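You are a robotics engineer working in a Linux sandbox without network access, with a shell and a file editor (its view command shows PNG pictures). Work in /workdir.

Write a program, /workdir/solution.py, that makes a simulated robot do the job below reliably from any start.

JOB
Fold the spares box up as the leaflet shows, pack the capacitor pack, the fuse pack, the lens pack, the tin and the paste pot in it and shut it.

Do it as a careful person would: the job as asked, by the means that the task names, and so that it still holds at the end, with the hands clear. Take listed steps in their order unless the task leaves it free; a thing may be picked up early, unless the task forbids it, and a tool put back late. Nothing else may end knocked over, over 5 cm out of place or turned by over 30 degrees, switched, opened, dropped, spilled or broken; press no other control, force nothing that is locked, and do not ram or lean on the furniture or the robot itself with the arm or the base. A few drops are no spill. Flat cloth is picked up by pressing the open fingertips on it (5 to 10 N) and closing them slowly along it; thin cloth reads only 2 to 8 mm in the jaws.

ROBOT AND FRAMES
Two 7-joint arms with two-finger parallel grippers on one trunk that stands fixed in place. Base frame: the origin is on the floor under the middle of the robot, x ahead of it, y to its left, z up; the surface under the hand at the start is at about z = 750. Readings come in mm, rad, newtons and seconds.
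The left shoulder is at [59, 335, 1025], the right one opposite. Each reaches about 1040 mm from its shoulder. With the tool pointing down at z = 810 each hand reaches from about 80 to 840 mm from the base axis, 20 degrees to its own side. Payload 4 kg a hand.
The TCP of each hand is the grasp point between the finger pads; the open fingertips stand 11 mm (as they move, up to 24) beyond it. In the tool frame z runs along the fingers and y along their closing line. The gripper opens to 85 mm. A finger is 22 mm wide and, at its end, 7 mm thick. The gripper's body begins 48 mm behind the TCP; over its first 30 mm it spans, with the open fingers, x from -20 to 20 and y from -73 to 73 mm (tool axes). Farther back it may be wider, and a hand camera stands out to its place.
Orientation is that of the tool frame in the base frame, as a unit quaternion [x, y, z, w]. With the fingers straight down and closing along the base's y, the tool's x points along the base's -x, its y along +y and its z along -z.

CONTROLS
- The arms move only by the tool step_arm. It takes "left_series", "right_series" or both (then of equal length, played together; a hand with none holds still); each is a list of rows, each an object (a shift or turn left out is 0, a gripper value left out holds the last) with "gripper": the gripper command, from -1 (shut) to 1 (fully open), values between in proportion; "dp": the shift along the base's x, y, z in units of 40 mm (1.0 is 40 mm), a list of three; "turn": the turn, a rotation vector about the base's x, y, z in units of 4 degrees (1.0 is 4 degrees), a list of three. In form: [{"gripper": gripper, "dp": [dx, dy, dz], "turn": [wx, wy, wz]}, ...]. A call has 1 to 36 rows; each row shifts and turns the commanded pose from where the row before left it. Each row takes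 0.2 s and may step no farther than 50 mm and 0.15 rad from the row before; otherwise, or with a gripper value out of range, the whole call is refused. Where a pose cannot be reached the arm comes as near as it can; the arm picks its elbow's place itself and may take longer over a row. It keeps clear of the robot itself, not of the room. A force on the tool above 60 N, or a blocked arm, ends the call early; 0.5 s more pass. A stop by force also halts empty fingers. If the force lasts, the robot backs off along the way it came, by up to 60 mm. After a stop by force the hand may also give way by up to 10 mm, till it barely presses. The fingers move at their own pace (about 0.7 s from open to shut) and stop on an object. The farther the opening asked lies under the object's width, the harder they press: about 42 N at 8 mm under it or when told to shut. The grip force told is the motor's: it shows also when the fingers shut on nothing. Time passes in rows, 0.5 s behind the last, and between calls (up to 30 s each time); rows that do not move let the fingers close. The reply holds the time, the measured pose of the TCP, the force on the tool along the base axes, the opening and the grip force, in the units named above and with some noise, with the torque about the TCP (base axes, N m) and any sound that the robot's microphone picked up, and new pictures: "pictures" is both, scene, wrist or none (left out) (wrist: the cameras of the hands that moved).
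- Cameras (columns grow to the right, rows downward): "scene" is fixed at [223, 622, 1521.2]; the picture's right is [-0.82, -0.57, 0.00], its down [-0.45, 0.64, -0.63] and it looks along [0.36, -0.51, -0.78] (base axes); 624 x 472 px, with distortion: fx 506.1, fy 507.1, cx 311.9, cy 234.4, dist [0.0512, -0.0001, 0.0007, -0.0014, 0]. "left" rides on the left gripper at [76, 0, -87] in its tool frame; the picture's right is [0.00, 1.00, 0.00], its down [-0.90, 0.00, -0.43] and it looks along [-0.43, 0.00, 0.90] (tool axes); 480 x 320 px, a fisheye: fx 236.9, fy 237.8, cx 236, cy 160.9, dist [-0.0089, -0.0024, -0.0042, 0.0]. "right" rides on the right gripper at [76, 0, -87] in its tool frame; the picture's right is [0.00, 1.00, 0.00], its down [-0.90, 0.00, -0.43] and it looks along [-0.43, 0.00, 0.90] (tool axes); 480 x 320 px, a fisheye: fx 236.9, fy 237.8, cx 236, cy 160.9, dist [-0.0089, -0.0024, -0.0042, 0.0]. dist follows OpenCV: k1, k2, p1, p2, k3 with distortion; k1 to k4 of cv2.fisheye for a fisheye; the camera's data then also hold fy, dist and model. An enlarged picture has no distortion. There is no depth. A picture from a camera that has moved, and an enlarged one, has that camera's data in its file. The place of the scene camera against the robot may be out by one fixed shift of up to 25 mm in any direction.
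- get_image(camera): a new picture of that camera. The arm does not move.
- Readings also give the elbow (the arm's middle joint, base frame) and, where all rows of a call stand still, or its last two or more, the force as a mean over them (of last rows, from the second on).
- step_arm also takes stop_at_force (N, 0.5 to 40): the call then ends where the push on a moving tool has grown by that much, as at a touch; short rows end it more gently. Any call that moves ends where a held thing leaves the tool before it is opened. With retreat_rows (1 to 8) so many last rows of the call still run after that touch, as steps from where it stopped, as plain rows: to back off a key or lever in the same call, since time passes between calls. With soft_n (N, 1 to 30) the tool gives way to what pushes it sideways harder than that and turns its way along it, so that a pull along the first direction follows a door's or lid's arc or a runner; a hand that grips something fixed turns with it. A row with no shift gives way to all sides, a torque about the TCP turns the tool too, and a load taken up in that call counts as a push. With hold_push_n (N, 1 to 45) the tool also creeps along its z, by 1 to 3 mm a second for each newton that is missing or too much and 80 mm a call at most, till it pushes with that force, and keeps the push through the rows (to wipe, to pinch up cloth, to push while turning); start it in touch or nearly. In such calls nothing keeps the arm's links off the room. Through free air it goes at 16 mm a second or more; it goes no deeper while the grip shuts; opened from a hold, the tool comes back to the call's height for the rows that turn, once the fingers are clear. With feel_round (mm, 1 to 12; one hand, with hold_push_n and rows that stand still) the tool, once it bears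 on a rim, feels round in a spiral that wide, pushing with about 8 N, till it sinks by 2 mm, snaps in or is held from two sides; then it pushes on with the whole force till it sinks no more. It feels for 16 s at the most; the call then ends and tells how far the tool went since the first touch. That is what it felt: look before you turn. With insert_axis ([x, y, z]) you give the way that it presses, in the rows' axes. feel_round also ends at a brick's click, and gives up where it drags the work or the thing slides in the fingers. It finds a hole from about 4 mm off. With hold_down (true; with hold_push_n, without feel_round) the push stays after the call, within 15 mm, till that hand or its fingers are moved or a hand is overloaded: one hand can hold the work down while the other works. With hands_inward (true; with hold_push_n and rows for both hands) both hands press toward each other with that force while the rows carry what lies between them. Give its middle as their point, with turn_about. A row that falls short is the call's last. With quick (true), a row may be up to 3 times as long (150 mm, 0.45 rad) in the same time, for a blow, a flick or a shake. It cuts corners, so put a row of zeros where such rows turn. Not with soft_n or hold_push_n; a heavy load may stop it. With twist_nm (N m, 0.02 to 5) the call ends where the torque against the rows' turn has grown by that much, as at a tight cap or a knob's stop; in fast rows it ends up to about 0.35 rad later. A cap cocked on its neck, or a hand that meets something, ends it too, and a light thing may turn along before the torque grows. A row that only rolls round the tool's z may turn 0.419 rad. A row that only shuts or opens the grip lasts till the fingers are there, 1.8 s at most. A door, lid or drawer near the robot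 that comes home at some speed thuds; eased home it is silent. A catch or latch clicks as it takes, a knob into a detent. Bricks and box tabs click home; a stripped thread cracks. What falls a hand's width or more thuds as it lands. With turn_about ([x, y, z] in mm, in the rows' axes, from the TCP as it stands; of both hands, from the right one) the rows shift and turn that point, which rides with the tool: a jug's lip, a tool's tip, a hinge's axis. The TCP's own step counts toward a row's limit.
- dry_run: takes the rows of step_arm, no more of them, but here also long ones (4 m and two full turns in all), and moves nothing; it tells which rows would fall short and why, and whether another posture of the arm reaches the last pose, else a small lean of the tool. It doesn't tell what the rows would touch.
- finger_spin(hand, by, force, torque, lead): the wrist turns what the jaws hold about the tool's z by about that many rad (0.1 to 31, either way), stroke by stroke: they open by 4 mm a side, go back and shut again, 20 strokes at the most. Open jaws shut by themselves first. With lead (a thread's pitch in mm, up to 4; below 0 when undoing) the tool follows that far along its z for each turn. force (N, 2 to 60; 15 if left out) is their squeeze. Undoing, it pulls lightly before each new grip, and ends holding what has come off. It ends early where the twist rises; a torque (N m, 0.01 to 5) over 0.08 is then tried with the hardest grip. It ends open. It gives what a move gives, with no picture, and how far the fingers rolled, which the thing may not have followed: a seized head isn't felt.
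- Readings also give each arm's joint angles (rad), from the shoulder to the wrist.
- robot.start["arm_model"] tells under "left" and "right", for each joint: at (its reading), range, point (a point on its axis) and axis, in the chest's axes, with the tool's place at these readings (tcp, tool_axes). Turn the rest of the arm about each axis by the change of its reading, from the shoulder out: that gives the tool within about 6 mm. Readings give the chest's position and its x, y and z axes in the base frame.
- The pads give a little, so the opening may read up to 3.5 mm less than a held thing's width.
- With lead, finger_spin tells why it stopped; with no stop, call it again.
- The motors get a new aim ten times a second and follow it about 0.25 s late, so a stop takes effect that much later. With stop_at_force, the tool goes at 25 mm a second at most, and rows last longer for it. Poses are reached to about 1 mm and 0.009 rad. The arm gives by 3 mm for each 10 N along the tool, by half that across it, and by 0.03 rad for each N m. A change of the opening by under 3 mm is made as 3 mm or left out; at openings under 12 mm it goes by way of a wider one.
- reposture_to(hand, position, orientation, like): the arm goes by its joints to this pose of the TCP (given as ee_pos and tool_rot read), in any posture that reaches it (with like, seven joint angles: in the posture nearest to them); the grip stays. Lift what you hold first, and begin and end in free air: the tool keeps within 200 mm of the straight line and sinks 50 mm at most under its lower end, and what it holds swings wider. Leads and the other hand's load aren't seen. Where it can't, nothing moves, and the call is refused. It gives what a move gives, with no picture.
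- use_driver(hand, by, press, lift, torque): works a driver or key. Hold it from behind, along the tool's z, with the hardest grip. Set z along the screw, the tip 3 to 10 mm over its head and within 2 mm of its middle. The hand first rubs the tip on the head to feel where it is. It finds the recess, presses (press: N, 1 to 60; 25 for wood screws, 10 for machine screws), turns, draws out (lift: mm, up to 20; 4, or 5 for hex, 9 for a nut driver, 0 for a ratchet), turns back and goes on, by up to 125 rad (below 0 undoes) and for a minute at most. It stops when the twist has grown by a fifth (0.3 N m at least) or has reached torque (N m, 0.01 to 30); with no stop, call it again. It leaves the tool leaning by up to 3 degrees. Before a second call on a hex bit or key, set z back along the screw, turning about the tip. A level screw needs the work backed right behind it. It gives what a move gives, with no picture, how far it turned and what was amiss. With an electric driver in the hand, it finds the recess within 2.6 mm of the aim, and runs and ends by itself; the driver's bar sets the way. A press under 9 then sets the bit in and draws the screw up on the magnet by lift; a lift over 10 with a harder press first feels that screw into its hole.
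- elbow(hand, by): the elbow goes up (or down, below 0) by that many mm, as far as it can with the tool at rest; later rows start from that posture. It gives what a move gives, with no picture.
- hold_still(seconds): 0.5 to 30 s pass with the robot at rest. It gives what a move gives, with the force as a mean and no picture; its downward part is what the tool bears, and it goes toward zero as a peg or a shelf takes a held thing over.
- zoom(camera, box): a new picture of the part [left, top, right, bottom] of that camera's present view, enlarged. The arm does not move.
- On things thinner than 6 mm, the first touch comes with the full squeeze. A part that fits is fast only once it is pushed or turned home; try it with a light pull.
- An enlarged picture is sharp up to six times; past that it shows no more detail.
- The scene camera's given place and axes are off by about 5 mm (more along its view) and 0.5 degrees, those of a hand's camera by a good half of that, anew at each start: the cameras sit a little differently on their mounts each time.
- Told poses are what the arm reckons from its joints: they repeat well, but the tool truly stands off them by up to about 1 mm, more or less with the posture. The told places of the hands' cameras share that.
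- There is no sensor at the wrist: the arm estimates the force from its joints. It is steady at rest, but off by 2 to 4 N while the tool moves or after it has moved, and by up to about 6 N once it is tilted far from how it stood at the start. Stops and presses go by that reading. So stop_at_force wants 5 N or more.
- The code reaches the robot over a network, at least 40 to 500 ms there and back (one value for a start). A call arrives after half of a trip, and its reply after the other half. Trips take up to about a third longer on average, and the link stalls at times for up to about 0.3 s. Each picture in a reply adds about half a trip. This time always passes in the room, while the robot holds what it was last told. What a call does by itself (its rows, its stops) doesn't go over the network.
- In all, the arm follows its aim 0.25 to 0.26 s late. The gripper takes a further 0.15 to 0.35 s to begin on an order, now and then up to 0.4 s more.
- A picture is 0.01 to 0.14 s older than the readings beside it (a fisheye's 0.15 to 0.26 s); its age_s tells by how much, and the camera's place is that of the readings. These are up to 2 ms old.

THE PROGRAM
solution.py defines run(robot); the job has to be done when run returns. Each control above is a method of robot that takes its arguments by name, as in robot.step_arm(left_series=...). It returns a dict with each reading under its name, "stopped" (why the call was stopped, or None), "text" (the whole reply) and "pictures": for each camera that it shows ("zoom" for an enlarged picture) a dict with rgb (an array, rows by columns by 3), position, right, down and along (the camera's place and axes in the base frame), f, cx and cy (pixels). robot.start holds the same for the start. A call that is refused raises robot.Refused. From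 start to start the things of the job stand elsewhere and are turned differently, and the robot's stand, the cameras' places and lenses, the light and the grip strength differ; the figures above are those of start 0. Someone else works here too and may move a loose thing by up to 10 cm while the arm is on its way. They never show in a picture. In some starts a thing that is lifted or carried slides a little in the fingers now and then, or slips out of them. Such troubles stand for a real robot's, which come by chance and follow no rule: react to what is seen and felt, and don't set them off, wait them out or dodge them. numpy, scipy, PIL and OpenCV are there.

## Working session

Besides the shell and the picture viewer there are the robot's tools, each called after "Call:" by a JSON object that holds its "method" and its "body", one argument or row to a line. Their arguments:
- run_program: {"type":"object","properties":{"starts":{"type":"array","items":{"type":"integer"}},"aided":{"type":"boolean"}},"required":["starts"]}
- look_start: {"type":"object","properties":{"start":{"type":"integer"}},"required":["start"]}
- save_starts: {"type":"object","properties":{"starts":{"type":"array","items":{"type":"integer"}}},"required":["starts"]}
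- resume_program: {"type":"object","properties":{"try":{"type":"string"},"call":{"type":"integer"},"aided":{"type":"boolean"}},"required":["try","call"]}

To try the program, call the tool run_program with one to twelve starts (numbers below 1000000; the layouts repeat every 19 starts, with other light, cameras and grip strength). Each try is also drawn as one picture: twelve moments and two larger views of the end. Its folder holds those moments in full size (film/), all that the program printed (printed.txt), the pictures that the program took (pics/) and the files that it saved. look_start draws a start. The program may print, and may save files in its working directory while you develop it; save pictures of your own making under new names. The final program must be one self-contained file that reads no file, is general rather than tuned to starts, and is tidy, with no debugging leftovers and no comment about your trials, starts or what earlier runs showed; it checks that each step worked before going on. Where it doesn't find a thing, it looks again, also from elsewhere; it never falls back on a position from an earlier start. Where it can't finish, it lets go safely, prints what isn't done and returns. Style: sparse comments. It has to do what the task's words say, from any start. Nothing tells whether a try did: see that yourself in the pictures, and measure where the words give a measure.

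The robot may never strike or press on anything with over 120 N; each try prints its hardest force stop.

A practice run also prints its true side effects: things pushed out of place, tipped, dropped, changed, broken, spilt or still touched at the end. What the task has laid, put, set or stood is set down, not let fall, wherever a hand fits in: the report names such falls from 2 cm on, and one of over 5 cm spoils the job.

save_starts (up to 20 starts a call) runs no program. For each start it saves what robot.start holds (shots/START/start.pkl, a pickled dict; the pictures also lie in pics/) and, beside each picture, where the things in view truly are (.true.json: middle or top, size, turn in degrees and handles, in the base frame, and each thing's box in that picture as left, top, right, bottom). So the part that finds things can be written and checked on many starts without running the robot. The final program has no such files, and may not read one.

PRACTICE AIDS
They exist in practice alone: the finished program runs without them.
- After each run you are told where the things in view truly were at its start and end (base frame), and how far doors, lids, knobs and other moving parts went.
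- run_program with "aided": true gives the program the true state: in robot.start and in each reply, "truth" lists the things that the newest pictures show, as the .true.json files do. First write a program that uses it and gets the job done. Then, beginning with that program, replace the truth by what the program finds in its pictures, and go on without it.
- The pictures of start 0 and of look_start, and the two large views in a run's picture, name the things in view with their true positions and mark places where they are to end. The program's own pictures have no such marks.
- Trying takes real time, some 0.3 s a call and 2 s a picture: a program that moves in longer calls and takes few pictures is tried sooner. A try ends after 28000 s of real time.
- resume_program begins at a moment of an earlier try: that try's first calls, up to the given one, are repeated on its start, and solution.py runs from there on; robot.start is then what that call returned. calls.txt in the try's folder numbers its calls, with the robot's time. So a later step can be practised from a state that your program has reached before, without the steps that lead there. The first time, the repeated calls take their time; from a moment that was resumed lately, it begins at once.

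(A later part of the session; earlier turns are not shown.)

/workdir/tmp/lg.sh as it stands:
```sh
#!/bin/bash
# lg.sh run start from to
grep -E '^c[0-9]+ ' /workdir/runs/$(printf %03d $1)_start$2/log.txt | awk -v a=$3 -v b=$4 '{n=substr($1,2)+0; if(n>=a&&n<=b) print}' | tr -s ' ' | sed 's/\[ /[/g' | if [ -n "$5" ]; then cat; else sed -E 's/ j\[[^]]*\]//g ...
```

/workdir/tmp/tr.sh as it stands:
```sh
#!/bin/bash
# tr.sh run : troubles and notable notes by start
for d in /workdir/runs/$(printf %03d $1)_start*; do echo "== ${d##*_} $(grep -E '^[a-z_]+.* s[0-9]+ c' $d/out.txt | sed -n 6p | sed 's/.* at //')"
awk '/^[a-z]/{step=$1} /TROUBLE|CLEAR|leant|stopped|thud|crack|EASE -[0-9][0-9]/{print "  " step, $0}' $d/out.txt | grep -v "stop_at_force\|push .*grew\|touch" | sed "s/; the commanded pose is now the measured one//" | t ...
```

Call:
{"method": "run_program", "body": {
  "starts": [110,111,112,114,115,116,118,121,124,113],
  "aided": true
}}

```text
start 110: the program ran to its end; ended at 716 s after 393 calls; force stops 0; side effects: none; picture: runs/051_start110/film.png
truly, at the start (base frame, mm): spares box middle [499.0, 174.0, 752.0], turned -70.0 degrees; capacitor pack middle [608.0, -70.0, 767.0], turned -59.0 degrees; spares box inside top [501.0, 174.0, 753.0], turned -70.0 degrees; fuse pack middle [450.0, -140.0, 764.0], turned -52.0 degrees; lens pack middle [555.0, -144.0, 765.0], turned -61.0 degrees; tin middle [518.0, -88.0, 764.0], turned -50.0 degrees; paste pot middle [489.0, -197.0, 766.0], turned -50.0 degrees; black parts tray middle [538.0, -118.0, 755.0], turned -56.0 degrees; spares box front wall middle [411.0, 141.0, 752.0], turned to -0.0 degrees (shut 90.0, open 0.0); spares box wall top middle [387.0, 132.0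, 752.0], turned to 0.0 degrees (shut 90.0, open 0.0); spares box inner wall middle [363.0, 123.0, 752.0], turned to 0.0 degrees (shut 90.0, open 0.0); spares box left front ear middle [365.0, 256.0, 752.0], turned to -0.0 degrees (shut 90.0, open 0.0); spares box left side middle [456.0, 290.0, 752.0], turned to -0.0 degrees (shut 90.0, open 0.0); spares box right front ear middle [452.0, 24.0, 752.0], turned to 0.0 degrees (shut 90.0, open 0.0); spares box right side middle [543.0, 57.0, 752.0], turned to 0.0 degrees (shut 90.0, open 0.0); spares box back wall middle [588.0, 207.0, 752.0], turned to 0.0 degrees (shut 90.0, open 0.0)
truly, at the end (base frame, mm): spares box inside top [450.0, 146.0, 753.0], turned -15.0 degrees; yellow cloth middle [654.0, 572.0, 772.0], its own corners [[544.0, 541.0, 751.0], [668.0, 535.0, 751.0], [698.0, 652.0, 751.0], [625.0, 518.0, 772.0]], 18% lying open; spares box back wall middle [469.0, 214.0, 774.0], turned to 87.2 degrees (shut 90.0, open 0.0); black parts tray middle [538.0, -118.0, 755.0], turned -56.0 degrees; spares box left lid wing middle [358.0, 173.0, 779.0], turned to 92.0 degrees (shut 90.0, open 0.0); spares box left side middle [351.0, 170.0, 774.0], turned to 89.5 degrees (shut 90.0, open 0.0); spares box lid middle [451.0, 151.0, 796.0], turned to 93.3 degrees (shut 90.0, open 0.0)
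truly, parts that move: spares box front wall turns from 90 (shut) to 0 (open) degrees: -0 at the start, -0 to 90.6 on the way, 89.4 at the end; spares box wall top turns from 90 (shut) to 0 (open) degrees: 0 at the start, 0 to 99.2 on the way, 91.6 at the end; spares box inner wall turns from 90 (shut) to 0 (open) degrees: 0 at the start, 0 to 109.2 on the way, 88 at the end; spares box left front ear turns from 90 (shut) to 0 (open) degrees: -0 at the start, -70.3 to 151.5 on the way, 89.6 at the end; spares box left side turns from 90 (shut) to 0 (open) degrees: -0 at the start, -0 to 158.1 on the way, 89.5 at the end; spares box right front ear turns from 90 (shut) to 0 (open) degrees: 0 at the start, -74.7 to 157.9 on the way, 89.6 at the end; spares box right side turns from 90 (shut) to 0 (open) degrees: 0 at the start, 0 to 159.6 on the way, 90 at the end; spares box back wall turns from 90 (shut) to 0 (open) degrees: 0 at the start, -0.2 to 90.6 on the way, 87.2 at the end

start 111: the program ran to its end; ended at 763 s after 418 calls; force stops 0; side effects: none; picture: runs/051_start111/film.png
truly, at the start (base frame, mm): spares box middle [497.0, 25.0, 752.0], turned -90.0 degrees; capacitor pack middle [548.0, -224.0, 767.0], turned 77.0 degrees; spares box inside top [499.0, 25.0, 753.0], turned -90.0 degrees; fuse pack middle [711.0, -283.0, 764.0], turned 84.0 degrees; lens pack middle [637.0, -207.0, 765.0], turned 75.0 degrees; tin middle [626.0, -273.0, 764.0], turned 86.0 degrees; paste pot middle [722.0, -215.0, 766.0], turned 86.0 degrees; spares box wall top middle [377.0, 25.0, 752.0], turned to -0.0 degrees (shut 90.0, open 0.0); spares box inner wall middle [352.0, 25.0, 752.0], turned to -0.0 degrees (shut 90.0, open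 0.0); spares box front wall middle [403.0, 25.0, 752.0], turned to -0.0 degrees (shut 90.0, open 0.0); spares box left front ear middle [401.0, 149.0, 752.0], turned to -0.0 degrees (shut 90.0, open 0.0); spares box right front ear middle [400.0, -99.0, 752.0], turned to -0.0 degrees (shut 90.0, open 0.0); spares box left side middle [497.0, 149.0, 752.0], turned to 0.0 degrees (shut 90.0, open 0.0); spares box right side middle [497.0, -99.0, 752.0], turned to 0.0 degrees (shut 90.0, open 0.0); spares box back wall middle [591.0, 25.0, 752.0], turned to -0.0 degrees (shut 90.0, open 0.0); spares box left back ear middle [591.0, 149.0, 752.0], turned to 0.0 degrees (shut 90.0, open 0.0)
truly, at the end (base frame, mm): spares box inside top [480.0, 93.0, 753.0], turned -21.0 degrees; black parts tray middle [632.0, -238.0, 755.0], turned 80.0 degrees; spares box back wall middle [506.0, 159.0, 774.0], turned to 87.1 degrees (shut 90.0, open 0.0); spares box left side middle [385.0, 127.0, 774.0], turned to 90.7 degrees (shut 90.0, open 0.0)
truly, parts that move: spares box wall top turns from 90 (shut) to 0 (open) degrees: -0 at the start, -0 to 98.7 on the way, 90.7 at the end; spares box inner wall turns from 90 (shut) to 0 (open) degrees: -0 at the start, -0 to 108.6 on the way, 88.4 at the end; spares box front wall turns from 90 (shut) to 0 (open) degrees: -0 at the start, -0 to 90.6 on the way, 89.3 at the end; spares box left front ear turns from 90 (shut) to 0 (open) degrees: -0 at the start, -72 to 161.2 on the way, 89.6 at the end; spares box right front ear turns from 90 (shut) to 0 (open) degrees: -0 at the start, -73.6 to 155.7 on the way, 89.6 at the end; spares box left side turns from 90 (shut) to 0 (open) degrees: 0 at the start, 0 to 158.7 on the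 way, 90.7 at the end; spares box right side turns from 90 (shut) to 0 (open) degrees: 0 at the start, 0 to 159.2 on the way, 89.3 at the end; spares box back wall turns from 90 (shut) to 0 (open) degrees: -0 at the start, -0.4 to 90.6 on the way, 87.1 at the end

start 112: the program ran to its end; ended at 672 s after 391 calls; force stops 0; side effects: none; picture: runs/051_start112/film.png
truly, at the start (base frame, mm): spares box middle [582.0, 21.0, 752.0], turned -68.0 degrees; capacitor pack middle [538.0, -247.0, 767.0], turned 87.0 degrees; spares box inside top [583.0, 22.0, 753.0], turned -68.0 degrees; fuse pack middle [708.0, -276.0, 764.0], turned 94.0 degrees; lens pack middle [623.0, -215.0, 765.0], turned 85.0 degrees; tin middle [623.0, -282.0, 764.0], turned 96.0 degrees; paste pot middle [708.0, -207.0, 766.0], turned 96.0 degrees; spares box wall top middle [470.0, -24.0, 752.0], turned to 0.0 degrees (shut 90.0, open 0.0); spares box front wall middle [494.0, -15.0, 752.0], turned to -0.0 degrees (shut 90.0, open 0.0); spares box left front ear middle [445.0, 99.0, 752.0], turned to -0.0 degrees (shut 90.0, open 0.0); spares box inner wall middle [447.0, -34.0, 752.0], turned to 0.0 degrees (shut 90.0, open 0.0); spares box left side middle [535.0, 136.0, 752.0], turned to -0.0 degrees (shut 90.0, open 0.0); spares box right front ear middle [539.0, -130.0, 752.0], turned to 0.0 degrees (shut 90.0, open 0.0); spares box back wall middle [669.0, 56.0, 752.0], turned to 0.0 degrees (shut 90.0, open 0.0); black parts tray middle [623.0, -246.0, 755.0], turned 90.0 degrees; spares box left back ear middle [622.0, 171.0, 752.0], turned to 0.0 degrees (shut 90.0, open 0.0)
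truly, at the end (base frame, mm): spares box inside top [482.0, 97.0, 753.0], turned -20.0 degrees; black parts tray middle [623.0, -246.0, 755.0], turned 90.0 degrees; spares box back wall middle [506.0, 163.0, 774.0], turned to 87.1 degrees (shut 90.0, open 0.0); spares box left lid wing middle [392.0, 133.0, 780.0], turned to 90.6 degrees (shut 90.0, open 0.0); spares box left side middle [386.0, 130.0, 774.0], turned to 89.5 degrees (shut 90.0, open 0.0)
truly, parts that move: spares box wall top turns from 90 (shut) to 0 (open) degrees: 0 at the start, 0 to 99.2 on the way, 92.2 at the end; spares box front wall turns from 90 (shut) to 0 (open) degrees: -0 at the start, -0 to 90.6 on the way, 89.3 at the end; spares box left front ear turns from 90 (shut) to 0 (open) degrees: -0 at the start, -72.1 to 157.7 on the way, 89.6 at the end; spares box inner wall turns from 90 (shut) to 0 (open) degrees: 0 at the start, 0 to 108.7 on the way, 87.1 at the end; spares box left side turns from 90 (shut) to 0 (open) degrees: -0 at the start, -0 to 158.7 on the way, 89.5 at the end; spares box right front ear turns from 90 (shut) to 0 (open) degrees: 0 at the start, -74.1 to 157.3 on the way, 89.6 at the end; spares box back wall turns from 90 (shut) to 0 (open) degrees: 0 at the start, -0.3 to 90.6 on the way, 87.1 at the end; spares box left back ear turns from 90 (shut) to 0 (open) degrees: 0 at the start, -72.1 to 160.3 on the way, 89.3 at the end

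start 114: the program ran to its end; ended at 898 s after 422 calls; force stops 0; side effects: none; picture: runs/051_start114/film.png
truly, at the start (base frame, mm): spares box middle [537.0, 205.0, 752.0], turned -26.0 degrees; capacitor pack middle [531.0, -96.0, 767.0], turned 90.0 degrees; spares box inside top [538.0, 206.0, 753.0], turned -26.0 degrees; fuse pack middle [702.0, -119.0, 764.0], turned 97.0 degrees; lens pack middle [615.0, -61.0, 765.0], turned 88.0 degrees; tin middle [618.0, -128.0, 764.0], turned 99.0 degrees; paste pot middle [699.0, -50.0, 766.0], turned 99.0 degrees; spares box left side middle [426.0, 259.0, 752.0], turned to 0.0 degrees (shut 90.0, open 0.0); spares box left back ear middle [467.0, 343.0, 752.0], turned to 0.0 degrees (shut 90.0, open 0.0); spares box back wall middle [579.0, 290.0, 752.0], turned to -0.0 degrees (shut 90.0, open 0.0); spares box left front ear middle [384.0, 172.0, 752.0], turned to 0.0 degrees (shut 90.0, open 0.0); spares box front wall middle [496.0, 120.0, 752.0], turned to -0.0 degrees (shut 90.0, open 0.0); black parts tray middle [616.0, -92.0, 755.0], turned 93.0 degrees; spares box left lid wing middle [516.0, 422.0, 752.0], turned to 0.0 degrees (shut 90.0, open 0.0); spares box wall top middle [485.0, 96.0, 752.0], turned to 0.0 degrees (shut 90.0, open 0.0); spares box lid middle [617.0, 370.0, 752.0], turned to -0.0 degrees (shut 90.0, open 0.0)
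truly, at the end (base frame, mm): spares box middle [480.0, 157.0, 752.0], turned -31.0 degrees; spares box inside top [481.0, 159.0, 753.0], turned -31.0 degrees; spares box left lid wing middle [399.0, 210.0, 780.0], turned to 91.8 degrees (shut 90.0, open 0.0); spares box left side middle [392.0, 209.0, 774.0], turned to 89.7 degrees (shut 90.0, open 0.0); spares box back wall middle [517.0, 220.0, 774.0], turned to 87.1 degrees (shut 90.0, open 0.0); spares box lid middle [483.0, 164.0, 797.0], turned to 92.4 degrees (shut 90.0, open 0.0); black parts tray middle [616.0, -95.0, 755.0], turned 94.0 degrees
truly, parts that move: spares box left side turns from 90 (shut) to 0 (open) degrees: 0 at the start, 0 to 157.1 on the way, 89.7 at the end; spares box left back ear turns from 90 (shut) to 0 (open) degrees: 0 at the start, -67.5 to 159.8 on the way, 89.4 at the end; spares box back wall turns from 90 (shut) to 0 (open) degrees: -0 at the start, -0.1 to 90.6 on the way, 87.1 at the end; spares box left front ear turns from 90 (shut) to 0 (open) degrees: 0 at the start, -67.6 to 158.7 on the way, 89.6 at the end; spares box front wall turns from 90 (shut) to 0 (open) degrees: -0 at the start, -0 to 90.6 on the way, 89.3 at the end; spares box left lid wing turns from 90 (shut) to 0 (open) degrees: 0 at the start, 0 to 158.7 on the way, 91.8 at the end; spares box wall top turns from 90 (shut) to 0 (open) degrees: 0 at the start, 0 to 99 on the way, 87.9 at the end; spares box lid turns from 90 (shut) to 0 (open) degrees: -0 at the start, -0.1 to 92.4 on the way, 92.4 at the end

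start 115: the program ran to its end; ended at 682 s after 395 calls; force stops 0; side effects: none; picture: runs/051_start115/film.png
truly, at the start (base frame, mm): spares box middle [515.0, 3.0, 752.0], turned 12.0 degrees; capacitor pack middle [471.0, -404.0, 767.0], turned 168.0 degrees; spares box inside top [515.0, 5.0, 753.0], turned 12.0 degrees; fuse pack middle [528.0, -241.0, 764.0], turned 175.0 degrees; lens pack middle [454.0, -315.0, 765.0], turned 166.0 degrees; tin middle [520.0, -326.0, 764.0], turned 177.0 degrees; paste pot middle [460.0, -230.0, 766.0], turned 177.0 degrees; black parts tray middle [484.0, -320.0, 755.0], turned 171.0 degrees; spares box left side middle [394.0, -23.0, 752.0], turned to 0.0 degrees (shut 90.0, open 0.0); spares box left back ear middle [374.0, 68.0, 752.0], turned to 0.0 degrees (shut 90.0, open 0.0); spares box left front ear middle [415.0, -118.0, 752.0], turned to -0.0 degrees (shut 90.0, open 0.0); spares box back wall middle [495.0, 95.0, 752.0], turned to -0.0 degrees (shut 90.0, open 0.0); spares box left lid wing middle [365.0, 161.0, 752.0], turned to 0.0 degrees (shut 90.0, open 0.0); spares box front wall middle [535.0, -89.0, 752.0], turned to -0.0 degrees (shut 90.0, open 0.0); spares box lid middle [477.0, 182.0, 752.0], turned to -0.0 degrees (shut 90.0, open 0.0); spares box wall top middle [541.0, -114.0, 752.0], turned to -0.0 degrees (shut 90.0, open 0.0)
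truly, at the end (base frame, mm): spares box inside top [480.0, 94.0, 753.0], turned -21.0 degrees; black parts tray middle [484.0, -320.0, 755.0], turned 171.0 degrees; yellow cloth middle [704.0, 422.0, 772.0], its own corners [[594.0, 391.0, 751.0], [718.0, 385.0, 751.0], [748.0, 502.0, 751.0], [675.0, 368.0, 772.0]], 18% lying open; spares box back wall middle [505.0, 161.0, 774.0], turned to 87.1 degrees (shut 90.0, open 0.0); spares box left side middle [384.0, 129.0, 774.0], turned to 89.1 degrees (shut 90.0, open 0.0)
truly, parts that move: spares box left side turns from 90 (shut) to 0 (open) degrees: 0 at the start, 0 to 158 on the way, 89.1 at the end; spares box left back ear turns from 90 (shut) to 0 (open) degrees: 0 at the start, -69.8 to 160.6 on the way, 89.3 at the end; spares box left front ear turns from 90 (shut) to 0 (open) degrees: -0 at the start, -69.8 to 158.3 on the way, 89.6 at the end; spares box back wall turns from 90 (shut) to 0 (open) degrees: -0 at the start, -0.2 to 90.6 on the way, 87.1 at the end; spares box left lid wing turns from 90 (shut) to 0 (open) degrees: 0 at the start, 0 to 157 on the way, 90.6 at the end; spares box front wall turns from 90 (shut) to 0 (open) degrees: -0 at the start, -0 to 90.6 on the way, 89.3 at the end; spares box lid turns from 90 (shut) to 0 (open) degrees: -0 at the start, -0.1 to 92.3 on the way, 92.3 at the end; spares box wall top turns from 90 (shut) to 0 (open) degrees: -0 at the start, -0 to 99.3 on the way, 87.5 at the end

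start 116: the program ran to its end; ended at 118 s after 64 calls; force stops 0; side effects: none; picture: runs/051_start116/film.png
truly, at the start (base frame, mm): spares box middle [338.0, 40.0, 752.0], turned -99.0 degrees; capacitor pack middle [493.0, -219.0, 767.0], turned -62.0 degrees; spares box inside top [340.0, 40.0, 753.0], turned -99.0 degrees; fuse pack middle [330.0, -279.0, 764.0], turned -55.0 degrees; lens pack middle [435.0, -289.0, 765.0], turned -64.0 degrees; tin middle [401.0, -231.0, 764.0], turned -53.0 degrees; paste pot middle [366.0, -338.0, 766.0], turned -53.0 degrees; spares box lid middle [519.0, 13.0, 752.0], turned to -0.0 degrees (shut 90.0, open 0.0); spares box lid flap middle [603.0, 0.0, 752.0], turned to 0.0 degrees (shut 90.0, open 0.0); spares box left lid wing middle [539.0, 125.0, 752.0], turned to 0.0 degrees (shut 90.0, open 0.0); black parts tray middle [419.0, -262.0, 755.0], turned -59.0 degrees; spares box back wall middle [431.0, 26.0, 752.0], turned to -0.0 degrees (shut 90.0, open 0.0); spares box right lid wing middle [505.0, -100.0, 752.0], turned to 0.0 degrees (shut 90.0, open 0.0); spares box left back ear middle [449.0, 149.0, 752.0], turned to 0.0 degrees (shut 90.0, open 0.0); spares box right back ear middle [412.0, -96.0, 752.0], turned to 0.0 degrees (shut 90.0, open 0.0); spares box left side middle [356.0, 163.0, 752.0], turned to 0.0 degrees (shut 90.0, open 0.0)
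truly, at the end (base frame, mm): spares box middle [338.0, 40.0, 752.0], turned -99.0 degrees; capacitor pack middle [493.0, -219.0, 767.0], turned -62.0 degrees; spares box inside top [340.0, 40.0, 753.0], turned -99.0 degrees; fuse pack middle [330.0, -279.0, 764.0], turned -55.0 degrees; lens pack middle [435.0, -289.0, 765.0], turned -64.0 degrees; tin middle [401.0, -231.0, 764.0], turned -53.0 degrees; paste pot middle [366.0, -338.0, 766.0], turned -53.0 degrees; black parts tray middle [419.0, -262.0, 755.0], turned -59.0 degrees; spares box right back ear middle [412.0, -96.0, 752.0], turned to 0.0 degrees (shut 90.0, open 0.0); yellow cloth middle [654.0, 422.0, 772.0], its own corners [[544.0, 391.0, 751.0], [667.0, 386.0, 751.0], [698.0, 503.0, 751.0], [625.0, 368.0, 772.0]], 18% lying open; spares box right lid wing middle [505.0, -100.0, 752.0], turned to 0.0 degrees (shut 90.0, open 0.0); spares box right side middle [319.0, -83.0, 752.0], turned to 0.0 degrees (shut 90.0, open 0.0); spares box left side middle [356.0, 163.0, 752.0], turned to 0.0 degrees (shut 90.0, open 0.0); spares box right front ear middle [224.0, -68.0, 752.0], turned to -0.0 degrees (shut 90.0, open 0.0); spares box left front ear middle [261.0, 177.0, 752.0], turned to -0.0 degrees (shut 90.0, open 0.0); spares box left back ear middle [449.0, 149.0, 752.0], turned to 0.0 degrees (shut 90.0, open 0.0)
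truly, parts that move: spares box lid turns from 90 (shut) to 0 (open) degrees: -0 at the start, -0 to -0 on the way, -0 at the end; spares box lid flap turns from 90 (shut) to 0 (open) degrees: 0 at the start, 0 to 0 on the way, 0 at the end; spares box left lid wing turns from 90 (shut) to 0 (open) degrees: 0 at the start, 0 to 0 on the way, 0 at the end; spares box back wall turns from 90 (shut) to 0 (open) degrees: -0 at the start, -0 to -0 on the way, -0 at the end; spares box right lid wing turns from 90 (shut) to 0 (open) degrees: 0 at the start, 0 to 0 on the way, 0 at the end; spares box left back ear turns from 90 (shut) to 0 (open) degrees: 0 at the start, 0 to 0 on the way, 0 at the end; spares box right back ear turns from 90 (shut) to 0 (open) degrees: 0 at the start, 0 to 0 on the way, 0 at the end; spares box left side turns from 90 (shut) to 0 (open) degrees: 0 at the start, 0 to 0 on the way, 0 at the end
Stopped: a pose is out of reach. Not done: finding the box, raising the sides, folding the front ears in, raising the front wall, rolling the front wall over, putting the tabs in their slots, folding the back ears in, raising the back wall, folding the wings and the flap, packing the capacitor pack, packing the fuse pack, packing the lens pack, packing the tin, packing the paste pot, checking the packing, shutting the lid

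start 118: the program ran to its end; ended at 765 s after 439 calls; force stops 0; side effects: none; picture: runs/051_start118/film.png
truly, at the start (base frame, mm): spares box middle [565.0, 217.0, 752.0], turned -49.0 degrees; capacitor pack middle [625.0, -63.0, 767.0], turned -16.0 degrees; spares box inside top [566.0, 219.0, 753.0], turned -49.0 degrees; fuse pack middle [555.0, -221.0, 764.0], turned -9.0 degrees; lens pack middle [635.0, -153.0, 765.0], turned -18.0 degrees; tin middle [570.0, -137.0, 764.0], turned -7.0 degrees; paste pot middle [622.0, -237.0, 766.0], turned -7.0 degrees; spares box front wall middle [494.0, 156.0, 752.0], turned to -0.0 degrees (shut 90.0, open 0.0); spares box wall top middle [474.0, 139.0, 752.0], turned to 0.0 degrees (shut 90.0, open 0.0); spares box inner wall middle [455.0, 122.0, 752.0], turned to 0.0 degrees (shut 90.0, open 0.0); spares box left front ear middle [411.0, 248.0, 752.0], turned to 0.0 degrees (shut 90.0, open 0.0); spares box left side middle [484.0, 311.0, 752.0], turned to 0.0 degrees (shut 90.0, open 0.0); spares box right front ear middle [573.0, 60.0, 752.0], turned to -0.0 degrees (shut 90.0, open 0.0); black parts tray middle [605.0, -146.0, 755.0], turned -13.0 degrees; spares box right side middle [646.0, 123.0, 752.0], turned to -0.0 degrees (shut 90.0, open 0.0); spares box back wall middle [636.0, 279.0, 752.0], turned to 0.0 degrees (shut 90.0, open 0.0)
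truly, at the end (base frame, mm): spares box inside top [470.0, 136.0, 753.0], turned -20.0 degrees; spares box back wall middle [495.0, 203.0, 774.0], turned to 87.2 degrees (shut 90.0, open 0.0); spares box left lid wing middle [381.0, 172.0, 779.0], turned to 91.1 degrees (shut 90.0, open 0.0); spares box left side middle [374.0, 170.0, 774.0], turned to 89.5 degrees (shut 90.0, open 0.0); black parts tray middle [605.0, -146.0, 755.0], turned -14.0 degrees; spares box lid middle [472.0, 141.0, 796.0], turned to 92.9 degrees (shut 90.0, open 0.0)
truly, parts that move: spares box front wall turns from 90 (shut) to 0 (open) degrees: -0 at the start, -0 to 90.6 on the way, 89.4 at the end; spares box wall top turns from 90 (shut) to 0 (open) degrees: 0 at the start, 0 to 99 on the way, 85.1 at the end; spares box inner wall turns from 90 (shut) to 0 (open) degrees: 0 at the start, 0 to 109.1 on the way, 94 at the end; spares box left front ear turns from 90 (shut) to 0 (open) degrees: 0 at the start, -71.7 to 154.5 on the way, 89.6 at the end; spares box left side turns from 90 (shut) to 0 (open) degrees: 0 at the start, 0 to 158.6 on the way, 89.5 at the end; spares box right front ear turns from 90 (shut) to 0 (open) degrees: -0 at the start, -74.2 to 158.5 on the way, 89.6 at the end; spares box right side turns from 90 (shut) to 0 (open) degrees: -0 at the start, -0 to 159.4 on the way, 90 at the end; spares box back wall turns from 90 (shut) to 0 (open) degrees: 0 at the start, -0.3 to 90.6 on the way, 87.2 at the end

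start 121: the program ran to its end; ended at 867 s after 498 calls; force stops 0; side effects: none; picture: runs/051_start121/film.png
truly, at the start (base frame, mm): spares box middle [541.0, 219.0, 752.0], turned -67.0 degrees; capacitor pack middle [548.0, -220.0, 767.0], turned 122.0 degrees; spares box inside top [542.0, 219.0, 753.0], turned -67.0 degrees; fuse pack middle [705.0, -147.0, 764.0], turned 129.0 degrees; lens pack middle [600.0, -145.0, 765.0], turned 120.0 degrees; tin middle [639.0, -200.0, 764.0], turned 131.0 degrees; paste pot middle [665.0, -90.0, 766.0], turned 131.0 degrees; spares box front wall middle [454.0, 183.0, 752.0], turned to -0.0 degrees (shut 90.0, open 0.0); spares box wall top middle [430.0, 173.0, 752.0], turned to 0.0 degrees (shut 90.0, open 0.0); spares box right side middle [588.0, 104.0, 752.0], turned to 0.0 degrees (shut 90.0, open 0.0); spares box inner wall middle [406.0, 163.0, 752.0], turned to 0.0 degrees (shut 90.0, open 0.0); spares box right front ear middle [499.0, 67.0, 752.0], turned to -0.0 degrees (shut 90.0, open 0.0); spares box back wall middle [628.0, 255.0, 752.0], turned to 0.0 degrees (shut 90.0, open 0.0); spares box left side middle [493.0, 333.0, 752.0], turned to 0.0 degrees (shut 90.0, open 0.0); spares box left front ear middle [404.0, 296.0, 752.0], turned to -0.0 degrees (shut 90.0, open 0.0); spares box right back ear middle [675.0, 140.0, 752.0], turned to 0.0 degrees (shut 90.0, open 0.0)
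truly, at the end (base frame, mm): spares box inside top [466.0, 66.0, 753.0], turned -21.0 degrees; black parts tray middle [618.0, -171.0, 755.0], turned 125.0 degrees; spares box left back ear middle [418.0, 155.0, 774.0], turned to 89.4 degrees (shut 90.0, open 0.0); spares box wall top middle [441.0, 0.0, 796.0], turned to 92.9 degrees (shut 90.0, open 0.0); spares box front wall middle [440.0, -3.0, 774.0], turned to 89.4 degrees (shut 90.0, open 0.0); spares box lid flap middle [444.0, 8.0, 779.0], turned to 86.9 degrees (shut 90.0, open 0.0)
truly, parts that move: spares box front wall turns from 90 (shut) to 0 (open) degrees: -0 at the start, -0 to 90.6 on the way, 89.4 at the end; spares box wall top turns from 90 (shut) to 0 (open) degrees: 0 at the start, 0 to 98.9 on the way, 92.9 at the end; spares box right side turns from 90 (shut) to 0 (open) degrees: 0 at the start, 0 to 159.7 on the way, 89.7 at the end; spares box inner wall turns from 90 (shut) to 0 (open) degrees: 0 at the start, 0 to 108.9 on the way, 86.3 at the end; spares box right front ear turns from 90 (shut) to 0 (open) degrees: -0 at the start, -75.3 to 157.8 on the way, 89.6 at the end; spares box back wall turns from 90 (shut) to 0 (open) degrees: 0 at the start, -0.5 to 90.6 on the way, 87.1 at the end; spares box left side turns from 90 (shut) to 0 (open) degrees: 0 at the start, 0 to 159.1 on the way, 90 at the end; spares box left front ear turns from 90 (shut) to 0 (open) degrees: -0 at the start, -73.3 to 159.9 on the way, 89.6 at the end

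start 124: the program ran to its end; ended at 690 s after 392 calls; force stops 0; side effects: none; picture: runs/051_start124/film.png
truly, at the start (base frame, mm): spares box middle [509.0, 153.0, 752.0], turned -91.0 degrees; capacitor pack middle [701.0, -226.0, 767.0], turned -133.0 degrees; spares box inside top [511.0, 153.0, 753.0], turned -91.0 degrees; fuse pack middle [591.0, -93.0, 764.0], turned -126.0 degrees; lens pack middle [616.0, -195.0, 765.0], turned -135.0 degrees; tin middle [659.0, -144.0, 764.0], turned -124.0 degrees; paste pot middle [546.0, -145.0, 766.0], turned -124.0 degrees; spares box back wall middle [604.0, 152.0, 752.0], turned to -0.0 degrees (shut 90.0, open 0.0); black parts tray middle [636.0, -171.0, 755.0], turned -130.0 degrees; spares box front wall middle [415.0, 155.0, 752.0], turned to -0.0 degrees (shut 90.0, open 0.0); spares box right side middle [508.0, 29.0, 752.0], turned to 0.0 degrees (shut 90.0, open 0.0); spares box left side middle [511.0, 277.0, 752.0], turned to 0.0 degrees (shut 90.0, open 0.0); spares box wall top middle [389.0, 155.0, 752.0], turned to -0.0 degrees (shut 90.0, open 0.0); spares box right back ear middle [601.0, 28.0, 752.0], turned to 0.0 degrees (shut 90.0, open 0.0); spares box left back ear middle [605.0, 276.0, 752.0], turned to 0.0 degrees (shut 90.0, open 0.0); spares box inner wall middle [364.0, 155.0, 752.0], turned to -0.0 degrees (shut 90.0, open 0.0)
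truly, at the end (base frame, mm): spares box inside top [505.0, 121.0, 753.0], turned -15.0 degrees; spares box back wall middle [523.0, 190.0, 774.0], turned to 87.1 degrees (shut 90.0, open 0.0); black parts tray middle [636.0, -171.0, 755.0], turned -130.0 degrees; spares box left side middle [406.0, 145.0, 774.0], turned to 89.1 degrees (shut 90.0, open 0.0); spares box lid middle [507.0, 126.0, 797.0], turned to 92.4 degrees (shut 90.0, open 0.0)
truly, parts that move: spares box back wall turns from 90 (shut) to 0 (open) degrees: -0 at the start, -0.3 to 90.6 on the way, 87.1 at the end; spares box front wall turns from 90 (shut) to 0 (open) degrees: -0 at the start, -0 to 90.6 on the way, 89.4 at the end; spares box right side turns from 90 (shut) to 0 (open) degrees: 0 at the start, 0 to 159.4 on the way, 90 at the end; spares box left side turns from 90 (shut) to 0 (open) degrees: 0 at the start, 0 to 159.4 on the way, 89.1 at the end; spares box wall top turns from 90 (shut) to 0 (open) degrees: -0 at the start, -0 to 98.6 on the way, 86.3 at the end; spares box right back ear turns from 90 (shut) to 0 (open) degrees: 0 at the start, -74.2 to 161.6 on the way, 89.3 at the end; spares box left back ear turns from 90 (shut) to 0 (open) degrees: 0 at the start, -74.1 to 159.4 on the way, 89.3 at the end; spares box inner wall turns from 90 (shut) to 0 (open) degrees: -0 at the start, -0 to 109 on the way, 93.3 at the end

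start 113: the program ran to its end; ended at 828 s after 398 calls; force stops 0; side effects: none; picture: runs/051_start113/film.png
truly, at the start (base frame, mm): spares box middle [534.0, 122.0, 752.0], turned 28.0 degrees; capacitor pack middle [502.0, -171.0, 767.0], turned 12.0 degrees; spares box inside top [533.0, 123.0, 753.0], turned 28.0 degrees; fuse pack middle [516.0, -343.0, 764.0], turned 19.0 degrees; lens pack middle [554.0, -245.0, 765.0], turned 10.0 degrees; tin middle [489.0, -262.0, 764.0], turned 21.0 degrees; paste pot middle [582.0, -325.0, 766.0], turned 21.0 degrees; black parts tray middle [524.0, -253.0, 755.0], turned 15.0 degrees; spares box left side middle [424.0, 64.0, 752.0], turned to -0.0 degrees (shut 90.0, open 0.0); spares box left front ear middle [469.0, -22.0, 752.0], turned to -0.0 degrees (shut 90.0, open 0.0); spares box left back ear middle [381.0, 147.0, 752.0], turned to 0.0 degrees (shut 90.0, open 0.0); spares box front wall middle [578.0, 38.0, 752.0], turned to -0.0 degrees (shut 90.0, open 0.0); spares box wall top middle [590.0, 15.0, 752.0], turned to 0.0 degrees (shut 90.0, open 0.0); spares box back wall middle [490.0, 205.0, 752.0], turned to -0.0 degrees (shut 90.0, open 0.0); spares box inner wall middle [602.0, -7.0, 752.0], turned to 0.0 degrees (shut 90.0, open 0.0); spares box left lid wing middle [347.0, 234.0, 752.0], turned to 0.0 degrees (shut 90.0, open 0.0)
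truly, at the end (base frame, mm): spares box inside top [483.0, 93.0, 753.0], turned -21.0 degrees; black parts tray middle [524.0, -253.0, 755.0], turned 15.0 degrees; yellow cloth middle [704.0, 472.0, 772.0], its own corners [[594.0, 441.0, 751.0], [718.0, 435.0, 751.0], [748.0, 552.0, 751.0], [675.0, 418.0, 772.0]], 18% lying open; spares box back wall middle [508.0, 160.0, 774.0], turned to 87.2 degrees (shut 90.0, open 0.0); spares box left lid wing middle [393.0, 130.0, 779.0], turned to 89.7 degrees (shut 90.0, open 0.0); spares box left side middle [388.0, 128.0, 774.0], turned to 90.2 degrees (shut 90.0, open 0.0)
truly, parts that move: spares box left side turns from 90 (shut) to 0 (open) degrees: -0 at the start, -0 to 157.8 on the way, 90.2 at the end; spares box left front ear turns from 90 (shut) to 0 (open) degrees: -0 at the start, -69.2 to 158.2 on the way, 89.6 at the end; spares box left back ear turns from 90 (shut) to 0 (open) degrees: 0 at the start, -69.2 to 160.4 on the way, 89.4 at the end; spares box front wall turns from 90 (shut) to 0 (open) degrees: -0 at the start, -0 to 90.6 on the way, 89.4 at the end; spares box wall top turns from 90 (shut) to 0 (open) degrees: 0 at the start, 0 to 98.8 on the way, 93.2 at the end; spares box back wall turns from 90 (shut) to 0 (open) degrees: -0 at the start, -0 to 90.6 on the way, 87.2 at the end; spares box inner wall turns from 90 (shut) to 0 (open) degrees: 0 at the start, 0 to 108.7 on the way, 85.9 at the end; spares box left lid wing turns from 90 (shut) to 0 (open) degrees: 0 at the start, 0 to 155.4 on the way, 89.7 at the end
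```

```bash
cd /workdir; cp solution.py runs/sol_051.py; tmp/tr.sh 51 150 7; sed -n 1,12p runs/051_start116/out.txt | cut -c1-330; tmp/lg.sh 51 116 1 14 j | sed -E 's/ w[0-9.]+ F\[[^]]*\]//g' | cut -c1-170
```

```text
== start110 [445. 142.] -15
== start111 [475.  91.] -20
 new EASE -29 right at 4 of 5 find_box 826
 new EASE -11 right at 2 of 5 find_box 826
== start112 [478.  95.] -20
== start113 [476.  92.] -20
 new EASE -23 right at 4 of 5 find_box 826
 lock_front note c150 t322: ['stopped in row 12 (right hand): the held thing left the tool']
== start114 [475. 155.] -30
 pack['lens TROUBLE c314: the lens pack is not in the jaws
== start115 [475.  92.] -20
== start116 
 new EASE -18 right at 0 of 5 find_box 826
 new TROUBLE c13: a pose is out of reach
 new note c16 t36: ['the right upper arm leant on something, up to 47 N', 'hardest press of base, trunk or arm so far: 35 N', 'stopped in row 11 (righ
 new note c17 t38: ['the right upper arm leant on something, up to 17 N', 'hardest press of base, trunk or arm so far: 35 N']
 new note c18 t40: ['the right upper arm leant on something, up to 32 N', 'hardest press of base, trunk or arm so far: 35 N']
 new TROUBLE in recover c29: a pose is out of reach
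 new note c32 t64: ['the right upper arm leant on something, up to 55 N', 'hardest press of base, trunk or arm so far: 53 N', 'stopped in row 12 (righ
== start118 [466. 134.] -20
 lock_front TROUBLE c159: the tabs are not in their slots
== start121 [475.  90.] -20
 seat_tabs TROUBLE c182: the tabs did not click home
 seat_tabs TROUBLE c224: the tabs did not click home
== start124 [500. 117.] -14
new s0 c0 t0 at [0. 0.] 0
  EASE -18 right at 0 of 5 find_box 826
  EASE -9 right at 2 of 5 find_box 826
  note c3 t17: ['right hand out of reach, approached as far as the arm can: row 15 (row 15: joint 1 at its end (1 is at the shoulder); short by 20.0 mm and 0.105 rad)']
  note c4 t18: ['right hand out of reach, approached as far as the arm can: row 1 (row 1: joint 1 at its end (1 is at the shoulder); short by 19.0 mm and 0.087 rad)']
  note c5 t19: ['right hand out of reach, approached as far as the arm can: row 1 (row 1: joint 1 at its end (1 is at the shoulder); short by 17.0 mm and 0.087 rad)']
  ELBOW c6 right 216->203
  note c10 t25: ['right hand out of reach, approached as far as the arm can: row 6 (row 6: joint 1 at its end (1 is at the shoulder); short by 3.0 mm and 0.14 rad)']
  note c11 t28: ['right hand out of reach, approached as far as the arm can: row 5 (row 5: joint 1 at its end (1 is at the shoulder); short by 3.0 mm and 0.122 rad)']
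  note c12 t29: ['right hand out of reach, approached as far as the arm can: row 2 (row 2: joint 1 at its end (1 is at the shoulder); short by 2.0 mm and 0.14 rad)']
  note c13 t30: ['right hand out of reach, approached as far as the arm can: row 2 (row 2: joint 1 at its end (1 is at the shoulder); short by 2.0 mm and 0.052 rad)']
   #0 c13 lr q mv [0. 0.] 0.0 err [  89.9 -328.3] 98.6  (0.5s)
c1 t8.1 [542.1 38.4 325. ] j[24 38 -17 47 11 96 143] | [408.3 -359.7 324.3] j[127 -6 129 95 5 81 -88]
c2 t12.1 [542.3 38.2 325.2] j[24 38 -17 44 11 99 143] | [407.3 -359.4 324.7] j[138 -5 143 93 3 83 -175]
c3 t16.6 [499.8 259.4 279.3] j[4 19 -7 82 2 79 119] | [495.7 -59. 283.2] j[175 -51 91 68 53 102 -159]
c4 t17.6 [499.9 259.3 279.2] j[4 19 -7 82 2 79 119] | [496.4 -57.9 283.2] j[175 -51 91 69 53 102 -159]
c5 t18.7 [499.9 259.3 279.3] j[4 19 -7 82 2 79 119] | [497.4 -56.8 283.4] j[175 -51 91 68 53 102 -159]
c6 t20.0 [499.9 259.3 279.2] j[4 19 -7 82 2 79 119] | [497.3 -57.2 283.5] j[175 -49 95 69 50 100 -157]
c7 t21.4 [500. 259.3 279.3] j[4 19 -7 82 2 79 119] | [497.3 -57.1 283.2] j[175 -49 95 69 50 100 -157]
c8 t21.4 [500. 259.3 279.3] j[4 19 -7 82 2 79 119] | [497.3 -57.1 283.2] j[175 -49 95 69 50 100 -157]
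c9 t21.4 [500. 259.3 279.3] j[4 19 -7 82 2 79 119] | [497.3 -57.1 283.2] j[175 -49 95 69 50 100 -157]
c10 t25.2 [500.2 258.9 279.1] j[8 19 -2 82 1 79 92] | [498.7 -55.5 282.5] j[175 -53 87 68 56 104 -138]
c11 t27.7 [500.4 258.6 279.2] j[12 19 4 82 -1 79 61] | [498.7 -52.8 282. ] j[176 -49 96 68 50 99 -105]
c12 t29.0 [500.4 259. 279.3] j[13 19 6 82 -2 79 50] | [499.6 -52.3 281.9] j[175 -50 94 69 51 99 -99]
c13 t30.3 [500.6 259.5 279.5] j[14 19 8 82 -3 79 41] | [499.5 -51.9 282. ] j[175 -52 91 69 53 101 -91]
c14 t31.4 [500.4 259.4 279.7] j[14 19 8 82 -3 79 41] | [499.4 -52. 282.1] j[175 -52 91 69 53 101 -91]
```

```bash
cd /workdir; wc -l src/*.py; cat mk.sh
```

```text
   322 src/core.py
   237 src/core_old.py
   252 src/core_v2.py
   124 src/dev.py
    43 src/dev_old.py
   246 src/fold.py
   118 src/fold_old.py
   467 src/job.py
   110 src/lib0.py
   102 src/lib1.py
    62 src/ops.py
    57 src/plan.py
   319 src/see.py
   286 src/see_v2.py
    67 src/things.py
  2812 total
#!/bin/bash
# mk.sh [final] [extra files]
cd /workdir; F="src/core.py src/see.py src/plan.py src/things.py src/fold.py src/job.py"
if [ "$1" = final ]; then cat $F > solution.py; else cat $F src/dev.py "$@" > solution.py; fi
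python3 -m py_compile solution.py
```

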